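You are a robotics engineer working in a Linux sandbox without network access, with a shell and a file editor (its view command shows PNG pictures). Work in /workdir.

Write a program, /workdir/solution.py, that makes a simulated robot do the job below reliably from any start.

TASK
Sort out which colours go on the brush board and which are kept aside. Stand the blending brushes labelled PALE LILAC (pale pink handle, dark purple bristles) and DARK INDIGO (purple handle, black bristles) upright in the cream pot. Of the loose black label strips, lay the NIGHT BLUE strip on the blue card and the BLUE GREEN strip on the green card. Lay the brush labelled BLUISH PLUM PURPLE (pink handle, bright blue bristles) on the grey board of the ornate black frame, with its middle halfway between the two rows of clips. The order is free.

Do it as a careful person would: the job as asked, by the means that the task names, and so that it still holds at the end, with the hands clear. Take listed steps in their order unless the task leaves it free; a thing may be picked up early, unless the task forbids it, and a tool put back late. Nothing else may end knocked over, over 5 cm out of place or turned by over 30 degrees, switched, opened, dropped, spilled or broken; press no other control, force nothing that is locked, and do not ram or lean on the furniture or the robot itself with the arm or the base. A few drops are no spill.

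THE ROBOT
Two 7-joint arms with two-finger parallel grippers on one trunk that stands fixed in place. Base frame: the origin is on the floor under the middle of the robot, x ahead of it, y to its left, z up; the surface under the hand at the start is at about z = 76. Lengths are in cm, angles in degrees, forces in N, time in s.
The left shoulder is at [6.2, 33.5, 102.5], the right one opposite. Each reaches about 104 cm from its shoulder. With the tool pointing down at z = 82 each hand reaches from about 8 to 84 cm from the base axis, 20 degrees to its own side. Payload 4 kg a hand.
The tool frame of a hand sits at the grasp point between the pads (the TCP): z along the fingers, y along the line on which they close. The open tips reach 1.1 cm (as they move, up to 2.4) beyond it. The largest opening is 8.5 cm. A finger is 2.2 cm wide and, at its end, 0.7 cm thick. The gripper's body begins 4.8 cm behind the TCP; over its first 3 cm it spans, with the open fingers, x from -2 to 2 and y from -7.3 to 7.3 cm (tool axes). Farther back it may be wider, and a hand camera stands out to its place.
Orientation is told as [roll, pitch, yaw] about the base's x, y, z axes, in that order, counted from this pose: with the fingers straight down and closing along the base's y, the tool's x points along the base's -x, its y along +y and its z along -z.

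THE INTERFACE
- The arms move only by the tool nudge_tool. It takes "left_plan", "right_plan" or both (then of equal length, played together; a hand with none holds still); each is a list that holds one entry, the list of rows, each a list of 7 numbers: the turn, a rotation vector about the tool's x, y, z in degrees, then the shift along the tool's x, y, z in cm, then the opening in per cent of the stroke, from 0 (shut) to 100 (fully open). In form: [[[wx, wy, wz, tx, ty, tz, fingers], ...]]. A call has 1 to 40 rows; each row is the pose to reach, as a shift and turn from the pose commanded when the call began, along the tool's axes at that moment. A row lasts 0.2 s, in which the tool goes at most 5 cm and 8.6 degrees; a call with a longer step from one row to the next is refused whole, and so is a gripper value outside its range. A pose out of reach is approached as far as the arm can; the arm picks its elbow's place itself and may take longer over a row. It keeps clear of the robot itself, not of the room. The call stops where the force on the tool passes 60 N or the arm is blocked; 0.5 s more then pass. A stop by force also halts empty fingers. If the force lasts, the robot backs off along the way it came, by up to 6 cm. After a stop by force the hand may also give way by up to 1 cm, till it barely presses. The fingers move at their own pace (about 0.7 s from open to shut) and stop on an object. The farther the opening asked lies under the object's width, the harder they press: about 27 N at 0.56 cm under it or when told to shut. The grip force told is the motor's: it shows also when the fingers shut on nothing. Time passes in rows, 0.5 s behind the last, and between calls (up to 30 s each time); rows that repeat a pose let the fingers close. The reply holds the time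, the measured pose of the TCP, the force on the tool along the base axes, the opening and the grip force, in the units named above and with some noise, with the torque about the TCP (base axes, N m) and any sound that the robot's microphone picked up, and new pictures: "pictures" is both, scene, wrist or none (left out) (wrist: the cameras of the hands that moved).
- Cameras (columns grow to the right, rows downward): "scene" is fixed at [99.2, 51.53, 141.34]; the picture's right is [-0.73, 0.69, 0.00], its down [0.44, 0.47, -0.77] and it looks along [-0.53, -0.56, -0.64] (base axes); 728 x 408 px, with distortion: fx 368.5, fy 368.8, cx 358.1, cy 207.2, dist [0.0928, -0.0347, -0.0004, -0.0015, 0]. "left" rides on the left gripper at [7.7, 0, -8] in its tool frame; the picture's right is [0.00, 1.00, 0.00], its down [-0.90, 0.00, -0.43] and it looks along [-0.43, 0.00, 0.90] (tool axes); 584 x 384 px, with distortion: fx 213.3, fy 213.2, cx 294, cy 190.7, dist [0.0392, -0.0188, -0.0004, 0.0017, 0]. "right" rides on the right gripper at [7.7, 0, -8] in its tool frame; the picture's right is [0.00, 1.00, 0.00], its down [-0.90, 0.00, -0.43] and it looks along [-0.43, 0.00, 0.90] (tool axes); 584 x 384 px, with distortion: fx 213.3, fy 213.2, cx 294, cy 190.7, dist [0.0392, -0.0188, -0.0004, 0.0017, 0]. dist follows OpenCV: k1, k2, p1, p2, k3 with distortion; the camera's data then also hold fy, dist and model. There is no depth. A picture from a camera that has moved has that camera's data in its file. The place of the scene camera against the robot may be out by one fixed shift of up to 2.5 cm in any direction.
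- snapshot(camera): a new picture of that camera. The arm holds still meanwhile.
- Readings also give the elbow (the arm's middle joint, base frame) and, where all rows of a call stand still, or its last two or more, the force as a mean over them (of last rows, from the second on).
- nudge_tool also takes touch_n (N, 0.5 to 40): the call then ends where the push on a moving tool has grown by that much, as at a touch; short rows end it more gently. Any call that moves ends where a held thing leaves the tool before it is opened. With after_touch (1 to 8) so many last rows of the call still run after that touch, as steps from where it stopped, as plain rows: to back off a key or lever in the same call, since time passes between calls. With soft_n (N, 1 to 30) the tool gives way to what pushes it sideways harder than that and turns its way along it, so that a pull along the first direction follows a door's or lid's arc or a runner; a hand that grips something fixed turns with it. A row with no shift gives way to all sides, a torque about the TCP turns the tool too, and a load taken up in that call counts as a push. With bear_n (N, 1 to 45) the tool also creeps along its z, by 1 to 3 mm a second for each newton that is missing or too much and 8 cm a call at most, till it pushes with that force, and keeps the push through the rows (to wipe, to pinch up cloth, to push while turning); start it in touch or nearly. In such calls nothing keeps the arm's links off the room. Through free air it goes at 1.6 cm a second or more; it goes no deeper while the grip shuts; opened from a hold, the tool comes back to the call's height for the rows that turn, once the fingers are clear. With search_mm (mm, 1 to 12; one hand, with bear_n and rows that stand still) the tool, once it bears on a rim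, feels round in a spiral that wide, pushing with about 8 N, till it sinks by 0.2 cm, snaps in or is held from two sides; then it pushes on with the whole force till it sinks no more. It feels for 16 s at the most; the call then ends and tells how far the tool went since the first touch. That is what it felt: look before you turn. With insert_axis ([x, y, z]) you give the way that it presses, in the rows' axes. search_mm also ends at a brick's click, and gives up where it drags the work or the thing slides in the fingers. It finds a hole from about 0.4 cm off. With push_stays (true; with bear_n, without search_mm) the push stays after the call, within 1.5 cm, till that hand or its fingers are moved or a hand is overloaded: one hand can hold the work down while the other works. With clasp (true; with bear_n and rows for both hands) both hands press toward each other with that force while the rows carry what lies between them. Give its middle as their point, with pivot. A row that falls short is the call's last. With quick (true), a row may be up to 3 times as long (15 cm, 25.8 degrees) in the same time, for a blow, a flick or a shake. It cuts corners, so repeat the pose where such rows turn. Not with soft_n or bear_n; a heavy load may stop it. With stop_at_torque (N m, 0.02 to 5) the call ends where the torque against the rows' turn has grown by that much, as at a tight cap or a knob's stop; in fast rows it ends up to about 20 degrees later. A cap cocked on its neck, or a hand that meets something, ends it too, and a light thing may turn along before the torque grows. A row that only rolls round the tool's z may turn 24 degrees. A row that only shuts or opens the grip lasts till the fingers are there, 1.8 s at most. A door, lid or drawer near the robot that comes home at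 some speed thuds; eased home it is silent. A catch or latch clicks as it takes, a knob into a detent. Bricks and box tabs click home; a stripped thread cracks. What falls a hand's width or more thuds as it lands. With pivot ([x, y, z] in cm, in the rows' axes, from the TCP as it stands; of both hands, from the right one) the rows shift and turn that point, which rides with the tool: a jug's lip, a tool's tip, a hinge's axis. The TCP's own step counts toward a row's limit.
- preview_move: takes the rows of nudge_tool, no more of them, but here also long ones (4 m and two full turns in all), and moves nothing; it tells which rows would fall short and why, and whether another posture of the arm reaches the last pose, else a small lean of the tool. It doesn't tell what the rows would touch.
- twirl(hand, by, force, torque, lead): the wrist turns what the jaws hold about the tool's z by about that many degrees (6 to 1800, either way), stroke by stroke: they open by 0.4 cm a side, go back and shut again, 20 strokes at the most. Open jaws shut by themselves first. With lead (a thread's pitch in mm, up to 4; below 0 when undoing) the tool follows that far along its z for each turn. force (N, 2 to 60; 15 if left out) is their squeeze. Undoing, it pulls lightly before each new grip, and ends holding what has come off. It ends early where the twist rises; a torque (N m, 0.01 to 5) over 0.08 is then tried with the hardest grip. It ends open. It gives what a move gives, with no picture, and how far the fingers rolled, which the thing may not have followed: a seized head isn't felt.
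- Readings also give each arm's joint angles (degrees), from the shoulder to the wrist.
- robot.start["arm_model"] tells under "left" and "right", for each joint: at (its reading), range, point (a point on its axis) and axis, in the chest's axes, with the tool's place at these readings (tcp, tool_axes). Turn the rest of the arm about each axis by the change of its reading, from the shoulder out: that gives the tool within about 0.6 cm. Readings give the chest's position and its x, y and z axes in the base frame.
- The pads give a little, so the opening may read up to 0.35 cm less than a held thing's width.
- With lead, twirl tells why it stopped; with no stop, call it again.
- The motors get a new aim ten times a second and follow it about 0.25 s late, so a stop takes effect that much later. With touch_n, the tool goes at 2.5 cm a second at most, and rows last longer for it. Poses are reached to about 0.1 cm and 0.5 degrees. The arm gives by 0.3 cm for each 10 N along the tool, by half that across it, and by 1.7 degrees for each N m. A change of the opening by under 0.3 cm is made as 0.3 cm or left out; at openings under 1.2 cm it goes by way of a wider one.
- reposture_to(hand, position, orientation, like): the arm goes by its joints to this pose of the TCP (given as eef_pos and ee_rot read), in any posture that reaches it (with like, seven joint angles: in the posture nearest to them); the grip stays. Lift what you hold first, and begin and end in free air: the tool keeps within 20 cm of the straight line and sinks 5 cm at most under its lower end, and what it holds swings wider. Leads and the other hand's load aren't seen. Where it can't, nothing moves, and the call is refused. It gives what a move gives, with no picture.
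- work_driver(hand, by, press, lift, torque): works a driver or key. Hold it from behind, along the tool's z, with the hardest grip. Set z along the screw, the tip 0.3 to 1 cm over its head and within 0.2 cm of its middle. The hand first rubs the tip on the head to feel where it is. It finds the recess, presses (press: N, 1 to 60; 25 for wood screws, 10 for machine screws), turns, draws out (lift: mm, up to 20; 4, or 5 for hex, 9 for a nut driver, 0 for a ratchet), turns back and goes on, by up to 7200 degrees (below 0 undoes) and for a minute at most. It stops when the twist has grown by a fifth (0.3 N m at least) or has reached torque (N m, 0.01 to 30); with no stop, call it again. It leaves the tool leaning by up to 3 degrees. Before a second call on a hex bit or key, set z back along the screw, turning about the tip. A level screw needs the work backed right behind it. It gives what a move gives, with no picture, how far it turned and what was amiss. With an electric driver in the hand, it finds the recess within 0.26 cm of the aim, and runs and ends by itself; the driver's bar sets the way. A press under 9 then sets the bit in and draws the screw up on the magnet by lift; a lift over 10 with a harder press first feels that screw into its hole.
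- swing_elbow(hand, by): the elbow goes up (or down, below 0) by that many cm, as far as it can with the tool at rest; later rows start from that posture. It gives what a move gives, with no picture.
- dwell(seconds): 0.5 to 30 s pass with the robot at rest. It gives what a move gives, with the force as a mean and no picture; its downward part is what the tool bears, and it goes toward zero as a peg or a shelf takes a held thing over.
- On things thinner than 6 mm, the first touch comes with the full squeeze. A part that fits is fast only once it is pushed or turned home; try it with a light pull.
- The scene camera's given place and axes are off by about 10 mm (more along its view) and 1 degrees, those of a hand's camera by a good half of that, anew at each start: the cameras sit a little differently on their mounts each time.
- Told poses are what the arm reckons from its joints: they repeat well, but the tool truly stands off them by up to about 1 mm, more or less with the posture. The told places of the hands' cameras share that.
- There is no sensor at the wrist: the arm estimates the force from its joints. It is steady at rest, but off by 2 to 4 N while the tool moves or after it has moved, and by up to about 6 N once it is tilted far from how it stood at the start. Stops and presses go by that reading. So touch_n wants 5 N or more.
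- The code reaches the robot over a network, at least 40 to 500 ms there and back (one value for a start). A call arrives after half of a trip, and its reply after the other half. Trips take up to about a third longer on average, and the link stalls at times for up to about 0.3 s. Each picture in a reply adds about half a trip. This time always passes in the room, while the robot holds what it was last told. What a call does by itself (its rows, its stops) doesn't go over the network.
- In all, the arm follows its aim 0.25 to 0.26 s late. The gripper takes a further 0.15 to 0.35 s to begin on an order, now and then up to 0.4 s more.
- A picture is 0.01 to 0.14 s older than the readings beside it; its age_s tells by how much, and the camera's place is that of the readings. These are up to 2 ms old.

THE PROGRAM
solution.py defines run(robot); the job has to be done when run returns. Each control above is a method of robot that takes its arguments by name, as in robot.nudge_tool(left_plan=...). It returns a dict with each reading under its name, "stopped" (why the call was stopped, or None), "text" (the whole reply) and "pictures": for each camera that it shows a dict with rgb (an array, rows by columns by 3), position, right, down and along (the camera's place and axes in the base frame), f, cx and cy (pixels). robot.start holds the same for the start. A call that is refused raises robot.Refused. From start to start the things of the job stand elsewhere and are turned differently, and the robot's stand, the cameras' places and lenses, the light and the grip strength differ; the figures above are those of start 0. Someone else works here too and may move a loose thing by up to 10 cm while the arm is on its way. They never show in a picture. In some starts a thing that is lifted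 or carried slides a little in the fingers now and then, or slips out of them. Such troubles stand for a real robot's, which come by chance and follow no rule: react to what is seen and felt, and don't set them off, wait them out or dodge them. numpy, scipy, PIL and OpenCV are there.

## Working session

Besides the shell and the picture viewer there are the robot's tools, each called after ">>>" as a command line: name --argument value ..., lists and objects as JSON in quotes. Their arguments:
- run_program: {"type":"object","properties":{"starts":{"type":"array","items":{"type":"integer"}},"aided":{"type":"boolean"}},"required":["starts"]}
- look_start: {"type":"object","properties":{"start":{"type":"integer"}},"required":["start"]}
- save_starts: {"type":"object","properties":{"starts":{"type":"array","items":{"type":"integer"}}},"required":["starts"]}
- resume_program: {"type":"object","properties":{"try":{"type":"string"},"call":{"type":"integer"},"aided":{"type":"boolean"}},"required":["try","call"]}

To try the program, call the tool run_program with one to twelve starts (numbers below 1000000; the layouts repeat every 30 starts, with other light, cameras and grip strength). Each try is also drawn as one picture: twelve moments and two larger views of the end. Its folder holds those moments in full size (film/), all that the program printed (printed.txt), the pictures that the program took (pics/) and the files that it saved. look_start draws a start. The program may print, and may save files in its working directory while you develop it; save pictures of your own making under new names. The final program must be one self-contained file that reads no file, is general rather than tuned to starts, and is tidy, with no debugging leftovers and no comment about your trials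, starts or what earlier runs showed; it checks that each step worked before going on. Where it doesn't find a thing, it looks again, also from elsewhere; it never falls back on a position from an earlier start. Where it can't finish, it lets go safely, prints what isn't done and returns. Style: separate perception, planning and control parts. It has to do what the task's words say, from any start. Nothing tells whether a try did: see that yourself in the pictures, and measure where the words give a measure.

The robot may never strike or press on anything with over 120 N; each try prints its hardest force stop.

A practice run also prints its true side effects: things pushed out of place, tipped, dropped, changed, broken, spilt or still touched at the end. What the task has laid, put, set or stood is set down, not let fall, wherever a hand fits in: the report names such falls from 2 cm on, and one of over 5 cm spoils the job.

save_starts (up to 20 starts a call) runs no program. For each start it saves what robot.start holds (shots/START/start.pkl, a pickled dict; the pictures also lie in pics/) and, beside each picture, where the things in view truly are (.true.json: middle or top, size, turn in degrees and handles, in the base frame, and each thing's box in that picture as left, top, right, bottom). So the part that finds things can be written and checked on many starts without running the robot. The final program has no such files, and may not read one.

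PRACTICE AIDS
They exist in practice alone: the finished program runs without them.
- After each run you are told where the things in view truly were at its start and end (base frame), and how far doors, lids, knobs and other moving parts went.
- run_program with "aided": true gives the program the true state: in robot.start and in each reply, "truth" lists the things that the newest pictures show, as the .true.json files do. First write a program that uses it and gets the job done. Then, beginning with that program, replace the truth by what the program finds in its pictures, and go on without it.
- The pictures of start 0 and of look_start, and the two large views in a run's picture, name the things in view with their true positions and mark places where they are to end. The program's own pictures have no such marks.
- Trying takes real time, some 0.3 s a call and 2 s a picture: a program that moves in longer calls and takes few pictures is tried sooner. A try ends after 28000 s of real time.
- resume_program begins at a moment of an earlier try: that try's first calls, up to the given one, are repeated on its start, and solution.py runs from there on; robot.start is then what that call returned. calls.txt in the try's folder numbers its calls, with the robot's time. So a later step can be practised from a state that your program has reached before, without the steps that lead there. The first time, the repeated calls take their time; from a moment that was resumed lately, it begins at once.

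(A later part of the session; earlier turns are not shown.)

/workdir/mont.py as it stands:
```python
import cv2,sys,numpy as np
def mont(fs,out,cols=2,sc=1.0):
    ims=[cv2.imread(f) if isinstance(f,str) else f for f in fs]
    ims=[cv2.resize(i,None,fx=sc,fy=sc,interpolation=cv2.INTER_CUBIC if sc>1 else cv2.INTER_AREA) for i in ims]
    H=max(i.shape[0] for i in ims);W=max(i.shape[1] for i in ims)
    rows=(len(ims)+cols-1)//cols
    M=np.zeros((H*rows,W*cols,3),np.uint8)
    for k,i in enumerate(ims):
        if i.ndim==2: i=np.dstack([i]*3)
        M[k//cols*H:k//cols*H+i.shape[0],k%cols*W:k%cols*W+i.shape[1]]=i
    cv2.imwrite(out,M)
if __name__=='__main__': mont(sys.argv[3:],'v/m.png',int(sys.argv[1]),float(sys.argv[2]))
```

```bash
cd /workdir; cp -r src old/src_v3; cat src/*.py > solution.py; python -c "import solution"; cat dev/util.py dev/ev_fallen.py dev/ed.py dev/ev_lane.py; ls runs | tail -20
```

```text
import glob,pickle,time,sys
sys.path.insert(0,'/workdir')
from mont import mont
for _f in sorted(glob.glob('/workdir/src/*.py')): exec(compile(open(_f).read(),_f,'exec'))
I=Pose(np.zeros(3),np.eye(3))
CAM=Pose(CAMERA_ON_TOOL,Rotation.from_matrix(np.column_stack([[0,1,0],[-.9026,0,-.4305],[-.4305,0,.9026]])).as_matrix())
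def mkview(pic,w=8.5,mount=I):
    c=Pose(np.array(pic['position']),Rotation.from_matrix(np.column_stack([pic['right'],pic['down'],pic['along']])).as_matrix())
    return View(pic,c@CAM.inverse(),w,mount)
def bgr(rgb,k=210): return np.ascontiguousarray(np.clip(rgb[...,::-1]*k,0,255).astype(np.uint8))
def load(d):
    out=[]
    with open(d+'/log.pkl','rb') as f:
        while True:
            try: out.append(pickle.load(f))
            except Exception: return out
def views_of(run):
    """[(side, view, truth)] of a logged run, with fitted mounts (cached)."""
    import os
    L=load(run); rd=dict(L[0][2]); raw=[]
    for n,kw,r in L:
        if n not in('snapshot','preview_move'): rd.update(r)
        for s in('left','right'):
            if s in r.get('pictures',{}):
                rot=Rotation.from_euler("xyz",rd[s+"_ee_rot"],degrees=True).as_matrix()@TOOL_DOWN
                raw.append((s,r['pictures'][s],Pose(np.array(rd[s+'_eef_pos']),rot),rd[s+'_gripper_width'],r.get('truth',[])))
    f=run+'/mounts.pkl'
    if os.path.exists(f): M={s:Pose(*m) for s,m in pickle.load(open(f,'rb')).items()}
    else:
        M={s:fit_mount([View(p,t,w,I) for k,p,t,w,_ in raw if k==s][1:6]) for s in('left','right')}
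        pickle.dump({s:(m.p,m.R) for s,m in M.items()},open(f,'wb'))
    return [(s,View(p,t,w,M[s]),T) for s,p,t,w,T in raw],L[0][2].get('truth',[])
def snaps(run):
    """{call index: (side, view, truth)}"""
    V=views_of(run)[0]; L=load(run); idx=[i for i,(n,kw,r) in enumerate(L) for s in('left','right') if s in r.get('pictures',{})]
    return {i:v for i,v in zip(idx,V) if i}
"""Close views of rolled-over brushes: what the finder says."""
exec(open('/workdir/dev/util.py').read())
items={k.name[:4]:k for k in STEPS if isinstance(k,Brush)}; ims=[]
for run in sys.argv[1:]:
    seen={}; out=[]
    for i,(s,v,T) in snaps(run).items():
        if v.opening<8: continue
        for t in T:
            if t['name']!='blending brush' or t['tilt']<8 or t['centre'][2]>80: continue
            d=v.camera.p-t['centre']
            if np.linalg.norm(d)>27 or unit(d)[2]<.9: continue
            key=tuple(np.round(t['centre'][:2])); seen[key]=seen.get(key,0)+1
            if seen[key]>2: continue
            true=Thing(np.array(t['centre']),t['yaw'],BRUSH_SIZE); sc=Scene(); sc.handled=set(items.values())
            sc.bystanders=[Thing(at_height(o['centre'],76),o['yaw'],BRUSH_SIZE) for o in T if o['name']=='blending brush' and o is not t]
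            F=[(k,b) for k,it in items.items() if (b:=it.find(v,sc)) and ground_distance(b.middle,true.middle)<4 and abs(true.pose.to_local(b.middle)[1])<1.6]
            out.append(f"{i} t{t['tilt']} "+' '.join('%s%s/%d'%(k[0],np.round(true.pose.to_local(b.middle)[:2],1).tolist(),wrap(b.direction-true.direction)) for k,b in F))
            if seen[key]==1:
                im=bgr(v.sample(true.pose.to_base(grid(10,4,.06)))[0]); cv2.putText(im,f"{run[-2:]} {i} t{t['tilt']}",(2,14),0,.5,(0,0,255)); ims.append(im)
    print(run[5:],' | '.join(out))
mont(ims[:30],'v/m.png',5,1.0)
def sub(path,old,new):
    s=open('/workdir/'+path).read(); assert s.count(old)==1,(path,s.count(old),old[:60]); open('/workdir/'+path,'w').write(s.replace(old,new))
def between(path,a,b,new):
    s=open('/workdir/'+path).read(); i=s.index(a); j=s.index(b,i+1) if b else len(s); open('/workdir/'+path,'w').write(s[:i]+new+s[j:])
exec(open('/workdir/dev/util.py').read())
ims=[]
for run in sys.argv[1:]:
    L=load(run); bm=[t for t in L[0][2]['truth'] if t['name']=='board middle'][0]['top']; out=[]
    for i,(s,v,T) in snaps(run).items():
        if v.camera.p[2]<103 or ground_distance(v.camera.p,bm)>32 or v.opening<8: continue
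        b=find_board(v)
        if not b: out.append(f'{i}:-'); continue
        e=b.lane.middle[0]-bm[0]+1.5
        out.append('%d:%.1f,%.1f w%.1f s%.2f'%(i,e,b.lane.middle[1]-bm[1],b.lane.size[1],b.lane.score))
        if abs(e)>0.7:
            im=bgr(v.rgb)
            for th,c in((b,(0,255,0)),(b.lane,(0,0,255))): cv2.polylines(im,[v.project(th.corners(),clip=False).astype(np.int32)],True,c)
            cv2.putText(im,f'{run[5:]} {i}',(5,20),0,.6,(0,0,255),2); ims.append(im)
    print(run[5:],' | '.join(out)[:420])
if ims: mont(ims[:6],'v/m.png',3,1.0)
022_start25
023_start13
023_start15
023_start22
023_start25
023_start26
023_start29
024_start10
024_start12
024_start14
024_start16
024_start17
024_start18
024_start19
024_start29
025_start21
025_start23
025_start24
025_start27
025_start28
```

>>> run_program --starts '[47,48,30,35,38,41]'

```text
start 47: the program ran to its end; ended at 1957 s after 991 calls; force stops 0; side effects: none; picture: runs/026_start47/film.png
truly, at the start (base frame, cm): blending brush middle [62.5, 2.1, 77.2], turned 9.0 degrees; brush pot middle [38.9, 19.5, 81.0], turned 10.0 degrees; blending brush middle [62.2, -12.9, 77.2], turned 4.0 degrees; label strip middle [65.8, -28.6, 76.1], its own corners [[66.3, -25.3, 76.3], [64.5, -31.6, 76.3], [65.3, -31.9, 76.3], [67.1, -25.6, 76.3]], 100% lying open; blank card middle [28.8, 5.3, 76.0], turned -82.0 degrees; label strip middle [61.2, -25.6, 76.1], its own corners [[59.1, -22.5, 76.1], [62.5, -29.2, 76.1], [63.3, -28.7, 76.1], [59.9, -22.1, 76.1]], 100% lying open; blank card middle [36.8, -25.1, 76.0], turned 45.0 degrees; blending brush middle [62.6, -7.3, 77.2], turned 1.0 degrees; board middle top [79.5, 24.0, 76.9], turned -90.0 degrees; label strip middle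 [49.2, -23.7, 76.0], its own corners [[49.5, -20.0, 76.1], [48.0, -27.2, 76.1], [48.9, -27.4, 76.1], [50.4, -20.2, 76.1]], 100% lying open; label strip middle [52.4, -25.2, 76.1], its own corners [[51.5, -21.8, 76.2], [52.4, -28.7, 76.2], [53.3, -28.6, 76.2], [52.4, -21.7, 76.2]], 100% lying open; label strip middle [55.2, -24.1, 76.1], its own corners [[55.3, -20.6, 76.2], [54.2, -27.5, 76.3], [55.1, -27.6, 76.3], [56.2, -20.7, 76.2]], 100% lying open; label strip middle [51.0, -10.0, 76.0], its own corners [[49.7, -6.5, 76.1], [51.5, -13.8, 76.1], [52.3, -13.5, 76.1], [50.5, -6.3, 76.1]], 100% lying open; loose clip tongue middle [55.7, -36.7, 77.1], turned to -0.0 degrees (shut 0.0, open 28.0); loose clip tongue middle [53.0, -39.8, 77.1], turned to -0.0 degrees (shut 0.0, open 28.0); adhesive clip middle [55.7, -36.8, 76.5], turned -78.0 degrees
truly, at the end (base frame, cm): blending brush middle [77.4, -29.0, 77.1], turned -29.0 degrees; brush pot middle [38.9, 19.5, 81.0], turned 10.0 degrees; blending brush middle [35.5, 16.9, 84.0], turned -140.0 degrees; label strip middle [28.6, 5.4, 76.2], its own corners [[27.7, 8.5, 76.3], [28.7, 2.0, 76.3], [29.6, 2.2, 76.3], [28.5, 8.7, 76.3]], 100% lying open; blank card middle [28.8, 5.3, 76.0], turned -82.0 degrees; label strip middle [36.7, -25.0, 76.1], its own corners [[33.8, -22.7, 76.2], [39.1, -28.0, 76.2], [39.7, -27.4, 76.2], [34.4, -22.1, 76.2]], 100% lying open; blank card middle [36.8, -25.1, 76.0], turned 45.0 degrees; blending brush middle [78.2, 24.1, 78.1], turned 89.0 degrees; board middle top [79.5, 24.0, 76.9], turned -90.0 degrees; blank card middle [60.0, 71.5, 76.0], turned -86.0 degrees
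truly, parts that move: loose clip tongue turns from 0 (shut) to 28 (open) degrees: -0 at the start, -0 to -0 on the way, -0 at the end; loose clip tongue turns from 0 (shut) to 28 (open) degrees: -0 at the start, -0 to -0 on the way, -0 at the end; fifth lower clip tongue turns from 0 (shut) to 28 (open) degrees: -0 at the start, -0 to -0 on the way, -0 at the end; sixth lower clip tongue turns from 0 (shut) to 28 (open) degrees: -0 at the start, -0 to -0 on the way, -0 at the end; third lower clip tongue turns from 0 (shut) to 28 (open) degrees: -0 at the start, -0 to -0 on the way, -0 at the end; fourth lower clip tongue turns from 0 (shut) to 28 (open) degrees: -0 at the start, -0 to -0 on the way, -0 at the end; second lower clip tongue turns from 0 (shut) to 28 (open) degrees: -0 at the start, -0 to -0 on the way, -0 at the end; first upper clip tongue turns from 0 (shut) to 28 (open) degrees: -0 at the start, -0 to -0 on the way, -0 at the end
PALE LILAC: stopped in row 5 (right hand): the held thing left the tool; the commanded pose is now the measured one
PALE LILAC: no hand gets over PALE LILAC with a grip that serves
PALE LILAC: no hand gets over PALE LILAC with a grip that serves
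PALE LILAC: no hand gets over PALE LILAC with a grip that serves
PALE LILAC: the fingers did not close on PALE LILAC as they should
PALE LILAC: the fingers did not close on PALE LILAC as they should
PALE LILAC: the fingers did not close on PALE LILAC as they should
PALE LILAC: the fingers did not close on PALE LILAC as they should
PALE LILAC: the fingers did not close on PALE LILAC as they should
PALE LILAC: the fingers did not close on PALE LILAC as they should
PALE LILAC: the fingers did not close on PALE LILAC as they should
PALE LILAC: the fingers did not close on PALE LILAC as they should
PALE LILAC: the fingers did not close on PALE LILAC as they should
PALE LILAC: the fingers did not close on PALE LILAC as they should
PALE LILAC: the fingers did not close on PALE LILAC as they should
PALE LILAC: the fingers did not close on PALE LILAC as they should
PALE LILAC: the fingers did not close on PALE LILAC as they should
PALE LILAC: the fingers did not close on PALE LILAC as they should
done: BLUISH PLUM PURPLE to the grey board
done: NIGHT BLUE to the blue card
done: BLUE GREEN to the green card
done: DARK INDIGO to the cream pot
NOT DONE: PALE LILAC to the cream pot

start 48: the program ran to its end; ended at 537 s after 265 calls; force stops 0; side effects: none; picture: runs/026_start48/film.png
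truly, at the start (base frame, cm): blending brush middle [62.5, -2.9, 77.2], turned 9.0 degrees; brush pot middle [29.5, 4.8, 81.0], turned -163.0 degrees; blending brush middle [62.2, -17.9, 77.2], turned 4.0 degrees; label strip middle [65.8, -33.6, 76.1], its own corners [[66.3, -30.3, 76.3], [64.5, -36.6, 76.3], [65.3, -36.9, 76.3], [67.1, -30.6, 76.3]], 100% lying open; blank card middle [32.4, -8.6, 76.0], turned -93.0 degrees; label strip middle [61.2, -30.6, 76.1], its own corners [[59.1, -27.5, 76.1], [62.5, -34.2, 76.1], [63.3, -33.7, 76.1], [59.9, -27.1, 76.1]], 100% lying open; blank card middle [31.3, -37.2, 76.0], turned 41.0 degrees; blending brush middle [62.6, -12.3, 77.2], turned 1.0 degrees; board middle top [79.5, 19.0, 76.9], turned -90.0 degrees; label strip middle [49.2, -28.7, 76.0], its own corners [[49.5, -25.0, 76.1], [48.0, -32.2, 76.1], [48.9, -32.4, 76.1], [50.4, -25.2, 76.1]], 100% lying open; blending brush middle [67.2, 9.5, 78.1], turned -1.0 degrees; blending brush middle [63.7, -6.0, 77.2], turned -5.0 degrees; label strip middle [52.4, -30.2, 76.1], its own corners [[51.5, -26.8, 76.2], [52.4, -33.7, 76.2], [53.3, -33.6, 76.2], [52.4, -26.7, 76.2]], 100% lying open; sixth lower clip tongue middle [70.4, 9.3, 77.6], turned to -0.0 degrees (shut 0.0, open 28.0); loose clip tongue middle [53.0, -44.8, 77.1], turned to -0.0 degrees (shut 0.0, open 28.0); blending brush middle [67.9, 13.0, 78.1], turned 2.0 degrees
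truly, at the end (base frame, cm): blending brush middle [31.6, 8.5, 84.0], turned 65.0 degrees; brush pot middle [29.5, 4.8, 81.0], turned -163.0 degrees; blending brush middle [33.1, 2.6, 84.0], turned -23.0 degrees; label strip middle [32.3, -8.8, 76.1], its own corners [[32.0, -5.5, 76.3], [31.7, -12.1, 76.3], [32.6, -12.1, 76.3], [32.9, -5.5, 76.3]], 100% lying open; blank card middle [32.4, -8.6, 76.0], turned -93.0 degrees; label strip middle [31.3, -37.4, 76.1], its own corners [[28.5, -34.8, 76.2], [33.4, -40.5, 76.2], [34.1, -39.9, 76.2], [29.2, -34.2, 76.2]], 100% lying open; blank card middle [31.3, -37.2, 76.0], turned 41.0 degrees; blending brush middle [77.8, 19.0, 78.1], turned -90.0 degrees; board middle top [79.5, 19.0, 76.9], turned -90.0 degrees; blank card middle [60.0, 66.5, 76.0], turned -86.0 degrees; loose clip tongue middle [53.0, -44.8, 77.1], turned to -0.0 degrees (shut 0.0, open 28.0); loose clip tongue middle [55.6, -47.9, 77.1], turned to -0.0 degrees (shut 0.0, open 28.0); adhesive clip middle [55.6, -48.0, 76.5], turned -110.0 degrees; adhesive clip middle [53.1, -44.8, 76.5], turned -10.0 degrees
truly, parts that move: sixth lower clip tongue turns from 0 (shut) to 28 (open) degrees: -0 at the start, -0 to -0 on the way, -0 at the end; loose clip tongue turns from 0 (shut) to 28 (open) degrees: -0 at the start, -0 to -0 on the way, -0 at the end; loose clip tongue turns from 0 (shut) to 28 (open) degrees: -0 at the start, -0 to -0 on the way, -0 at the end; loose clip tongue turns from 0 (shut) to 28 (open) degrees: -0 at the start, -0 to -0 on the way, -0 at the end; loose clip tongue turns from 0 (shut) to 28 (open) degrees: -0 at the start, -0 to -0 on the way, -0 at the end; fifth lower clip tongue turns from 0 (shut) to 28 (open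) degrees: -0 at the start, -0 to -0 on the way, -0 at the end; second lower clip tongue turns from 0 (shut) to 28 (open) degrees: -0 at the start, -0 to -0 on the way, -0 at the end; third lower clip tongue turns from 0 (shut) to 28 (open) degrees: -0 at the start, -0 to -0 on the way, -0 at the end
done: BLUISH PLUM PURPLE to the grey board
done: NIGHT BLUE to the blue card
done: BLUE GREEN to the green card
done: DARK INDIGO to the cream pot
done: PALE LILAC to the cream pot

start 30: the program ran to its end; ended at 531 s after 278 calls; force stops 0; side effects: none; picture: runs/026_start30/film.png
truly, at the start (base frame, cm): blending brush middle [62.5, -2.9, 77.2], turned 9.0 degrees; brush pot middle [40.9, 18.0, 81.0], turned 133.0 degrees; blending brush middle [62.2, -17.9, 77.2], turned 4.0 degrees; label strip middle [65.8, -33.6, 76.1], its own corners [[66.3, -30.3, 76.3], [64.5, -36.6, 76.3], [65.3, -36.9, 76.3], [67.1, -30.6, 76.3]], 100% lying open; blank card middle [33.1, -11.1, 76.0], turned 151.0 degrees; label strip middle [61.2, -30.6, 76.1], its own corners [[59.1, -27.5, 76.1], [62.5, -34.2, 76.1], [63.3, -33.7, 76.1], [59.9, -27.1, 76.1]], 100% lying open; blank card middle [35.5, -30.5, 76.0], turned -109.0 degrees; blending brush middle [62.6, -12.3, 77.2], turned 1.0 degrees; board middle top [79.5, 19.0, 76.9], turned -90.0 degrees; blending brush middle [67.2, 9.5, 78.1], turned -1.0 degrees; sixth lower clip tongue middle [70.4, 9.3, 77.6], turned to -0.0 degrees (shut 0.0, open 28.0); blending brush middle [67.9, 13.0, 78.1], turned 2.0 degrees; fifth lower clip tongue middle [70.7, 12.9, 77.6], turned to -0.0 degrees (shut 0.0, open 28.0); blending brush middle [63.7, -6.0, 77.2], turned -5.0 degrees; fourth lower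 clip tongue middle [70.6, 16.6, 77.6], turned to -0.0 degrees (shut 0.0, open 28.0); blending brush middle [62.8, -9.4, 77.2], turned -1.0 degrees
truly, at the end (base frame, cm): blending brush middle [42.9, 21.7, 84.0], turned 54.0 degrees; brush pot middle [40.9, 18.0, 81.0], turned 133.0 degrees; blending brush middle [36.9, 16.7, 84.0], turned -159.0 degrees; label strip middle [33.1, -11.2, 76.2], its own corners [[32.6, -7.9, 76.3], [32.7, -14.5, 76.3], [33.6, -14.4, 76.3], [33.5, -7.9, 76.3]], 100% lying open; blank card middle [33.1, -11.1, 76.0], turned 151.0 degrees; label strip middle [35.5, -30.5, 76.1], its own corners [[32.7, -28.0, 76.2], [37.7, -33.6, 76.2], [38.3, -33.0, 76.2], [33.4, -27.4, 76.2]], 100% lying open; blank card middle [35.5, -30.5, 76.0], turned -109.0 degrees; blending brush middle [77.9, 19.0, 78.1], turned -90.0 degrees; board middle top [79.5, 19.0, 76.9], turned -90.0 degrees; blank card middle [60.0, 66.5, 76.0], turned -86.0 degrees; loose clip tongue middle [53.0, -44.8, 77.1], turned to -0.0 degrees (shut 0.0, open 28.0); loose clip tongue middle [55.6, -47.9, 77.1], turned to -0.0 degrees (shut 0.0, open 28.0); adhesive clip middle [55.6, -48.0, 76.5], turned -110.0 degrees; adhesive clip middle [53.1, -44.8, 76.5], turned -10.0 degrees
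truly, parts that move: sixth lower clip tongue turns from 0 (shut) to 28 (open) degrees: -0 at the start, -0 to -0 on the way, -0 at the end; fifth lower clip tongue turns from 0 (shut) to 28 (open) degrees: -0 at the start, -0 to -0 on the way, -0 at the end; fourth lower clip tongue turns from 0 (shut) to 28 (open) degrees: -0 at the start, -0 to -0 on the way, -0 at the end; loose clip tongue turns from 0 (shut) to 28 (open) degrees: -0 at the start, -0 to -0 on the way, -0 at the end; loose clip tongue turns from 0 (shut) to 28 (open) degrees: -0 at the start, -0 to -0 on the way, -0 at the end; loose clip tongue turns from 0 (shut) to 28 (open) degrees: -0 at the start, -0 to -0 on the way, -0 at the end; third lower clip tongue turns from 0 (shut) to 28 (open) degrees: -0 at the start, -0 to -0 on the way, -0 at the end; second lower clip tongue turns from 0 (shut) to 28 (open) degrees: -0 at the start, -0 to -0 on the way, -0 at the end
done: BLUISH PLUM PURPLE to the grey board
done: NIGHT BLUE to the blue card
done: BLUE GREEN to the green card
done: DARK INDIGO to the cream pot
done: PALE LILAC to the cream pot

start 35: the program ran to its end; ended at 578 s after 281 calls; force stops 0; side effects: none; picture: runs/026_start35/film.png
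truly, at the start (base frame, cm): blending brush middle [62.5, 7.1, 77.2], turned 9.0 degrees; brush pot middle [27.8, 28.3, 81.0], turned -63.0 degrees; blending brush middle [62.2, -7.9, 77.2], turned 4.0 degrees; label strip middle [65.8, -23.6, 76.1], its own corners [[66.3, -20.3, 76.3], [64.5, -26.6, 76.3], [65.3, -26.9, 76.3], [67.1, -20.6, 76.3]], 100% lying open; blank card middle [30.2, 8.8, 76.0], turned 30.0 degrees; label strip middle [61.2, -20.6, 76.1], its own corners [[59.1, -17.5, 76.1], [62.5, -24.2, 76.1], [63.3, -23.7, 76.1], [59.9, -17.1, 76.1]], 100% lying open; blank card middle [35.5, -21.5, 76.0], turned -157.0 degrees; blending brush middle [62.6, -2.3, 77.2], turned 1.0 degrees; board middle top [79.5, 29.0, 76.9], turned -90.0 degrees; label strip middle [49.2, -18.7, 76.0], its own corners [[49.5, -15.0, 76.1], [48.0, -22.2, 76.1], [48.9, -22.4, 76.1], [50.4, -15.2, 76.1]], 100% lying open; label strip middle [52.4, -20.2, 76.1], its own corners [[51.5, -16.8, 76.2], [52.4, -23.7, 76.2], [53.3, -23.6, 76.2], [52.4, -16.7, 76.2]], 100% lying open; label strip middle [55.2, -19.1, 76.1], its own corners [[55.3, -15.6, 76.2], [54.2, -22.5, 76.3], [55.1, -22.6, 76.3], [56.2, -15.7, 76.2]], 100% lying open; label strip middle [51.0, -5.0, 76.0], its own corners [[49.7, -1.5, 76.1], [51.5, -8.8, 76.1], [52.3, -8.5, 76.1], [50.5, -1.3, 76.1]], 100% lying open; loose clip tongue middle [55.7, -31.7, 77.1], turned to -0.0 degrees (shut 0.0, open 28.0); loose clip tongue middle [53.0, -34.8, 77.1], turned to -0.0 degrees (shut 0.0, open 28.0); adhesive clip middle [55.7, -31.8, 76.5], turned -78.0 degrees
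truly, at the end (base frame, cm): blending brush middle [29.2, 32.3, 84.0], turned 72.0 degrees; brush pot middle [27.8, 28.3, 81.0], turned -63.0 degrees; blending brush middle [26.9, 24.2, 83.9], turned -105.0 degrees; label strip middle [30.2, 8.8, 76.2], its own corners [[29.7, 12.1, 76.3], [29.8, 5.5, 76.3], [30.7, 5.5, 76.3], [30.6, 12.1, 76.3]], 100% lying open; blank card middle [30.2, 8.8, 76.0], turned 30.0 degrees; label strip middle [35.2, -21.7, 76.1], its own corners [[33.4, -18.4, 76.2], [36.3, -25.3, 76.2], [37.1, -25.0, 76.2], [34.2, -18.1, 76.2]], 100% lying open; blank card middle [35.5, -21.5, 76.0], turned -157.0 degrees; blending brush middle [77.5, 29.0, 78.1], turned 90.0 degrees; board middle top [79.5, 29.0, 76.9], turned -90.0 degrees
truly, parts that move: loose clip tongue turns from 0 (shut) to 28 (open) degrees: -0 at the start, -0 to -0 on the way, -0 at the end; loose clip tongue turns from 0 (shut) to 28 (open) degrees: -0 at the start, -0 to -0 on the way, -0 at the end; loose clip tongue turns from 0 (shut) to 28 (open) degrees: -0 at the start, -0 to -0 on the way, -0 at the end; fifth lower clip tongue turns from 0 (shut) to 28 (open) degrees: -0 at the start, -0 to -0 on the way, -0 at the end; sixth lower clip tongue turns from 0 (shut) to 28 (open) degrees: -0 at the start, -0 to -0 on the way, -0 at the end; fourth lower clip tongue turns from 0 (shut) to 28 (open) degrees: -0 at the start, -0 to -0 on the way, -0 at the end; third lower clip tongue turns from 0 (shut) to 28 (open) degrees: -0 at the start, -0 to -0 on the way, -0 at the end; second lower clip tongue turns from 0 (shut) to 28 (open) degrees: -0 at the start, -0 to -0 on the way, -0 at the end
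done: BLUISH PLUM PURPLE to the grey board
done: NIGHT BLUE to the blue card
done: BLUE GREEN to the green card
done: DARK INDIGO to the cream pot
done: PALE LILAC to the cream pot

start 38: the program ran to its end; ended at 505 s after 272 calls; force stops 0; side effects: none; picture: runs/026_start38/film.png
truly, at the start (base frame, cm): blending brush middle [62.5, 7.1, 77.2], turned 9.0 degrees; brush pot middle [32.1, 14.6, 81.0], turned -46.0 degrees; blending brush middle [62.2, -7.9, 77.2], turned 4.0 degrees; label strip middle [65.8, -23.6, 76.1], its own corners [[66.3, -20.3, 76.3], [64.5, -26.6, 76.3], [65.3, -26.9, 76.3], [67.1, -20.6, 76.3]], 100% lying open; blank card middle [33.0, -1.0, 76.0], turned -68.0 degrees; label strip middle [61.2, -20.6, 76.1], its own corners [[59.1, -17.5, 76.1], [62.5, -24.2, 76.1], [63.3, -23.7, 76.1], [59.9, -17.1, 76.1]], 100% lying open; blank card middle [35.7, -29.9, 76.0], turned -97.0 degrees; blending brush middle [62.6, -2.3, 77.2], turned 1.0 degrees; board middle top [79.5, 29.0, 76.9], turned -90.0 degrees; label strip middle [49.2, -18.7, 76.0], its own corners [[49.5, -15.0, 76.1], [48.0, -22.2, 76.1], [48.9, -22.4, 76.1], [50.4, -15.2, 76.1]], 100% lying open; label strip middle [52.4, -20.2, 76.1], its own corners [[51.5, -16.8, 76.2], [52.4, -23.7, 76.2], [53.3, -23.6, 76.2], [52.4, -16.7, 76.2]], 100% lying open; label strip middle [55.2, -19.1, 76.1], its own corners [[55.3, -15.6, 76.2], [54.2, -22.5, 76.3], [55.1, -22.6, 76.3], [56.2, -15.7, 76.2]], 100% lying open; label strip middle [51.0, -5.0, 76.0], its own corners [[49.7, -1.5, 76.1], [51.5, -8.8, 76.1], [52.3, -8.5, 76.1], [50.5, -1.3, 76.1]], 100% lying open; loose clip tongue middle [55.7, -31.7, 77.1], turned to -0.0 degrees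 (shut 0.0, open 28.0); loose clip tongue middle [53.0, -34.8, 77.1], turned to -0.0 degrees (shut 0.0, open 28.0); adhesive clip middle [55.7, -31.8, 76.5], turned -78.0 degrees
truly, at the end (base frame, cm): blending brush middle [33.6, 19.0, 84.0], turned 65.0 degrees; brush pot middle [32.3, 15.0, 81.0], turned -45.0 degrees; blending brush middle [30.2, 11.3, 84.0], turned -119.0 degrees; label strip middle [32.9, -1.0, 76.2], its own corners [[32.9, 2.3, 76.3], [31.9, -4.2, 76.3], [32.8, -4.3, 76.3], [33.8, 2.2, 76.3]], 100% lying open; blank card middle [33.0, -1.0, 76.0], turned -68.0 degrees; label strip middle [35.5, -29.9, 76.1], its own corners [[33.7, -26.6, 76.2], [36.6, -33.5, 76.2], [37.4, -33.2, 76.2], [34.5, -26.3, 76.2]], 100% lying open; blank card middle [35.7, -29.9, 76.0], turned -97.0 degrees; blending brush middle [78.2, 28.9, 78.1], turned 90.0 degrees; board middle top [79.5, 29.0, 76.9], turned -90.0 degrees
truly, parts that move: loose clip tongue turns from 0 (shut) to 28 (open) degrees: -0 at the start, -0 to -0 on the way, -0 at the end; loose clip tongue turns from 0 (shut) to 28 (open) degrees: -0 at the start, -0 to -0 on the way, -0 at the end; loose clip tongue turns from 0 (shut) to 28 (open) degrees: -0 at the start, -0 to -0 on the way, -0 at the end; fifth lower clip tongue turns from 0 (shut) to 28 (open) degrees: -0 at the start, -0 to -0 on the way, -0 at the end; sixth lower clip tongue turns from 0 (shut) to 28 (open) degrees: -0 at the start, -0 to -0 on the way, -0 at the end; fourth lower clip tongue turns from 0 (shut) to 28 (open) degrees: -0 at the start, -0 to -0 on the way, -0 at the end; third lower clip tongue turns from 0 (shut) to 28 (open) degrees: -0 at the start, -0 to -0 on the way, -0 at the end; second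 lower clip tongue turns from 0 (shut) to 28 (open) degrees: -0 at the start, -0 to -0 on the way, -0 at the end
done: BLUISH PLUM PURPLE to the grey board
done: NIGHT BLUE to the blue card
done: BLUE GREEN to the green card
done: DARK INDIGO to the cream pot
done: PALE LILAC to the cream pot

start 41: the program ran to its end; ended at 487 s after 269 calls; force stops 0; side effects: none; picture: runs/026_start41/film.png
truly, at the start (base frame, cm): blending brush middle [67.5, 2.1, 77.2], turned 9.0 degrees; brush pot middle [31.4, 25.2, 81.0], turned 91.0 degrees; blending brush middle [67.2, -12.9, 77.2], turned 4.0 degrees; label strip middle [70.8, -28.6, 76.1], its own corners [[71.3, -25.3, 76.3], [69.5, -31.6, 76.3], [70.3, -31.9, 76.3], [72.1, -25.6, 76.3]], 100% lying open; blank card middle [32.7, -10.9, 76.0], turned 4.0 degrees; label strip middle [66.2, -25.6, 76.1], its own corners [[64.1, -22.5, 76.1], [67.5, -29.2, 76.1], [68.3, -28.7, 76.1], [64.9, -22.1, 76.1]], 100% lying open; blank card middle [43.3, -39.7, 76.0], turned 94.0 degrees; blending brush middle [67.6, -7.3, 77.2], turned 1.0 degrees; board middle top [84.5, 24.0, 76.9], turned -90.0 degrees; label strip middle [54.2, -23.7, 76.0], its own corners [[54.5, -20.0, 76.1], [53.0, -27.2, 76.1], [53.9, -27.4, 76.1], [55.4, -20.2, 76.1]], 100% lying open; label strip middle [57.4, -25.2, 76.1], its own corners [[56.5, -21.8, 76.2], [57.4, -28.7, 76.2], [58.3, -28.6, 76.2], [57.4, -21.7, 76.2]], 100% lying open; label strip middle [60.2, -24.1, 76.1], its own corners [[60.3, -20.6, 76.2], [59.2, -27.5, 76.3], [60.1, -27.6, 76.3], [61.2, -20.7, 76.2]], 100% lying open; loose clip tongue middle [60.7, -36.7, 77.1], turned to -0.0 degrees (shut 0.0, open 28.0); loose clip tongue middle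 [58.0, -39.8, 77.1], turned to -0.0 degrees (shut 0.0, open 28.0); adhesive clip middle [60.7, -36.8, 76.5], turned -78.0 degrees; adhesive clip middle [58.1, -39.8, 76.5], turned -10.0 degrees
truly, at the end (base frame, cm): blending brush middle [33.4, 29.0, 84.0], turned 61.0 degrees; brush pot middle [31.4, 25.2, 81.0], turned 91.0 degrees; blending brush middle [32.9, 21.3, 84.0], turned -69.0 degrees; label strip middle [32.7, -10.9, 76.2], its own corners [[32.0, -7.7, 76.3], [32.5, -14.2, 76.3], [33.4, -14.2, 76.3], [32.9, -7.6, 76.3]], 100% lying open; blank card middle [32.7, -10.9, 76.0], turned 4.0 degrees; label strip middle [43.2, -39.8, 76.1], its own corners [[40.8, -36.9, 76.2], [45.0, -43.1, 76.2], [45.7, -42.6, 76.2], [41.5, -36.4, 76.2]], 100% lying open; blank card middle [43.3, -39.7, 76.0], turned 94.0 degrees; blending brush middle [82.8, 24.0, 78.1], turned 90.0 degrees; board middle top [84.5, 24.0, 76.9], turned -90.0 degrees
truly, parts that move: loose clip tongue turns from 0 (shut) to 28 (open) degrees: -0 at the start, -0 to -0 on the way, -0 at the end; loose clip tongue turns from 0 (shut) to 28 (open) degrees: -0 at the start, -0 to -0 on the way, -0 at the end; loose clip tongue turns from 0 (shut) to 28 (open) degrees: -0 at the start, -0 to -0 on the way, -0 at the end; third lower clip tongue turns from 0 (shut) to 28 (open) degrees: -0 at the start, -0 to -0 on the way, -0 at the end; fourth lower clip tongue turns from 0 (shut) to 28 (open) degrees: -0 at the start, -0 to -0 on the way, -0 at the end; fifth lower clip tongue turns from 0 (shut) to 28 (open) degrees: -0 at the start, -0 to -0 on the way, -0 at the end; second lower clip tongue turns from 0 (shut) to 28 (open) degrees: -0 at the start, -0 to -0 on the way, -0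 at the end; sixth lower clip tongue turns from 0 (shut) to 28 (open) degrees: -0 at the start, -0 to -0 on the way, -0 at the end
done: BLUISH PLUM PURPLE to the grey board
done: NIGHT BLUE to the blue card
done: BLUE GREEN to the green card
done: DARK INDIGO to the cream pot
done: PALE LILAC to the cream pot
```

```bash
cd /workdir; ls runs/026_start47 | head; ls runs/026_start47/pics | wc -l; sed -n 215,330p runs/026_start47/calls.txt | cut -c1-150; ls runs/026_start47/pics | sed -n 35,70p | tr '\n' ' '
```

```text
calls.txt
film
film.png
pics
printed.txt
solution.py
380
215 418.0 s nudge_tool
216 419.2 s preview_move
217 425.9 s nudge_tool
218 427.6 s nudge_tool
219 428.7 s nudge_tool
220 429.3 s preview_move
221 434.9 s nudge_tool
222 436.0 s nudge_tool
223 438.4 s nudge_tool
224 438.6 s snapshot
225 441.5 s nudge_tool
226 442.0 s preview_move
227 447.7 s nudge_tool
228 452.8 s nudge_tool
229 452.9 s snapshot
230 454.1 s nudge_tool
231 456.2 s nudge_tool
232 458.4 s nudge_tool
233 459.5 s nudge_tool
234 461.1 s nudge_tool
235 461.6 s preview_move
236 463.0 s nudge_tool
237 464.6 s dwell
238 465.1 s preview_move
239 471.5 s nudge_tool
240 472.1 s preview_move
241 476.4 s nudge_tool
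242 477.4 s nudge_tool
243 480.5 s nudge_tool
244 480.6 s snapshot
245 481.8 s preview_move
246 485.4 s nudge_tool
247 485.6 s snapshot
248 487.1 s preview_move
249 488.7 s nudge_tool
250 488.9 s snapshot
251 490.4 s preview_move
252 491.8 s nudge_tool
253 491.9 s snapshot
254 494.5 s preview_move
255 501.6 s nudge_tool
256 502.2 s preview_move
257 508.2 s nudge_tool
258 511.5 s nudge_tool
259 511.7 s snapshot
260 513.4 s preview_move
261 514.7 s nudge_tool
262 514.8 s snapshot
263 516.5 s preview_move
264 517.8 s nudge_tool
265 517.9 s snapshot
266 519.7 s preview_move
267 520.9 s nudge_tool
268 521.1 s snapshot
269 522.3 s preview_move
270 528.5 s nudge_tool
271 529.1 s preview_move
272 533.4 s nudge_tool
273 533.6 s snapshot
274 534.8 s preview_move
275 538.0 s nudge_tool
276 538.1 s snapshot
277 540.8 s preview_move
278 547.8 s nudge_tool
279 548.4 s preview_move
280 554.4 s nudge_tool
281 554.6 s snapshot
282 556.3 s preview_move
283 557.6 s nudge_tool
284 557.7 s snapshot
285 559.5 s preview_move
286 560.8 s nudge_tool
287 560.9 s snapshot
288 563.2 s preview_move
289 564.4 s nudge_tool
290 564.5 s snapshot
291 565.5 s preview_move
292 571.6 s nudge_tool
293 572.1 s preview_move
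294 576.4 s nudge_tool
295 576.5 s snapshot
296 577.5 s preview_move
297 580.8 s nudge_tool
298 580.9 s snapshot
299 585.9 s preview_move
300 587.2 s nudge_tool
301 587.3 s snapshot
302 591.6 s nudge_tool
303 592.2 s preview_move
304 597.3 s nudge_tool
305 597.4 s snapshot
306 598.9 s preview_move
307 601.9 s nudge_tool
308 603.0 s nudge_tool
309 606.1 s nudge_tool
310 606.2 s snapshot
311 610.1 s nudge_tool
312 610.6 s preview_move
313 613.7 s nudge_tool
314 613.9 s snapshot
315 615.0 s nudge_tool
316 617.1 s nudge_tool
317 619.1 s nudge_tool
318 620.2 s nudge_tool
319 621.9 s nudge_tool
320 622.4 s preview_move
321 624.1 s nudge_tool
322 626.1 s nudge_tool
323 628.3 s nudge_tool
324 630.3 s nudge_tool
325 632.0 s nudge_tool
326 633.3 s preview_move
327 641.1 s nudge_tool
328 643.1 s nudge_tool
329 643.6 s preview_move
330 649.4 s nudge_tool
074_left.json 074_left.png 084_right.json 084_right.png 087_right.json 087_right.png 090_right.json 090_right.png 094_right.json 094_right.png 097_right.json 097_right.png 1001_left.json 1001_left.png 1008_right.json 1008_right.png 1011_right.json 1011_right.png 1015_right.json 1015_right.png 1019_right.json 1019_right.png 1023_right.json 1023_right.png 102_right.json 102_right.png 1034_left.json 1034_left.png 1037_left.json 1037_left.png 1044_right.json 1044_right.png 1047_right.json 1047_right.png 1053_left.json 1053_left.png 
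```

View /workdir/runs/026_start47/film.png

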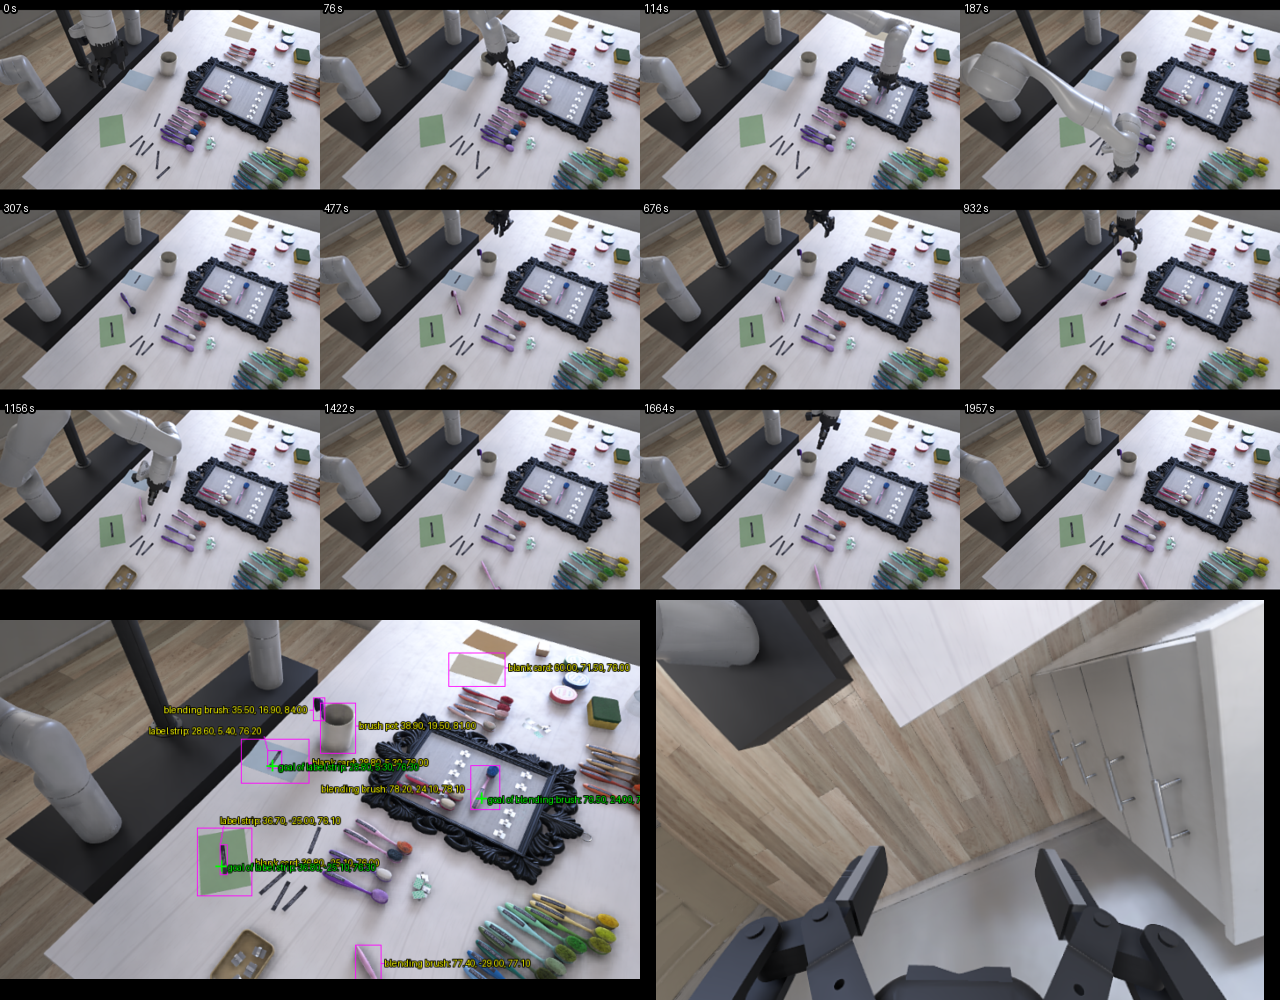

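```bash
cd /workdir; cat mont.py; python - <<'E'
import glob,re,json,cv2,numpy as np
from mont import mont
fs=sorted(glob.glob('runs/026_start47/pics/*_[lr]*.png'),key=lambda f:int(re.findall(r'(\d+)_[lr]',f)[0]))
print([re.findall(r'(\d+_[lr])',f)[0] for f in fs][30:])
sel=[f for f in fs if int(re.findall(r'(\d+)_[lr]',f)[0])>=228][:24]
ims=[]
for f in sel:
    im=cv2.imread(f); cv2.putText(im,f.split('/')[-1],(5,25),0,.9,(0,0,255),2); ims.append(im)
mont(ims,'v/m.png',4,0.62)
E
```

```text
import cv2,sys,numpy as np
def mont(fs,out,cols=2,sc=1.0):
    ims=[cv2.imread(f) if isinstance(f,str) else f for f in fs]
    ims=[cv2.resize(i,None,fx=sc,fy=sc,interpolation=cv2.INTER_CUBIC if sc>1 else cv2.INTER_AREA) for i in ims]
    H=max(i.shape[0] for i in ims);W=max(i.shape[1] for i in ims)
    rows=(len(ims)+cols-1)//cols
    M=np.zeros((H*rows,W*cols,3),np.uint8)
    for k,i in enumerate(ims):
        if i.ndim==2: i=np.dstack([i]*3)
        M[k//cols*H:k//cols*H+i.shape[0],k%cols*W:k%cols*W+i.shape[1]]=i
    cv2.imwrite(out,M)
if __name__=='__main__': mont(sys.argv[3:],'v/m.png',int(sys.argv[1]),float(sys.argv[2]))
['141_r', '148_r', '152_r', '159_r', '167_l', '171_l', '175_l', '194_r', '198_r', '208_r', '226_l', '229_l', '233_l', '237_l', '260_r', '266_r', '282_l', '285_l', '288_l', '291_l', '298_r', '301_r', '304_r', '307_r', '312_l', '316_l', '321_r', '324_r', '327_r', '330_r', '336_l', '339_l', '342_l', '346_l', '352_l', '356_l', '375_r', '378_r', '381_r', '384_r', '392_l', '395_l', '398_l', '402_l', '406_l', '410_l', '426_l', '430_l', '435_l', '439_l', '448_l', '451_l', '454_l', '460_l', '464_l', '468_l', '477_l', '481_l', '487_r', '491_r', '496_l', '499_l', '502_l', '506_l', '511_l', '515_l', '519_l', '528_l', '532_l', '535_l', '540_l', '544_l', '548_l', '566_r', '571_r',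 '575_r', '580_r', '592_l', '595_l', '602_r', '607_r', '611_r', '615_r', '626_l', '629_l', '636_r', '640_r', '644_r', '648_r', '658_l', '661_l', '669_r', '673_r', '678_r', '682_r', '697_r', '702_r', '709_r', '713_r', '724_l', '731_r', '735_r', '739_r', '743_r', '747_r', '757_l', '760_l', '766_r', '769_r', '775_l', '778_l', '783_r', '786_r', '790_r', '794_r', '798_r', '808_l', '815_r', '818_r', '822_r', '826_r', '830_r', '845_r', '849_r', '853_r', '857_r', '870_l', '876_r', '879_r', '883_r', '887_r', '891_r', '902_l', '909_r', '912_r', '916_r', '920_r', '924_r', '935_l', '941_r', '944_r', '948_r', '953_r', '957_r', '972_r', '976_r', '983_r', '987_r', '1001_l', '1008_r', '1011_r', '1015_r', '1019_r', '1023_r', '1034_l', '1037_l', '1044_r', '1047_r', '1053_l']
```

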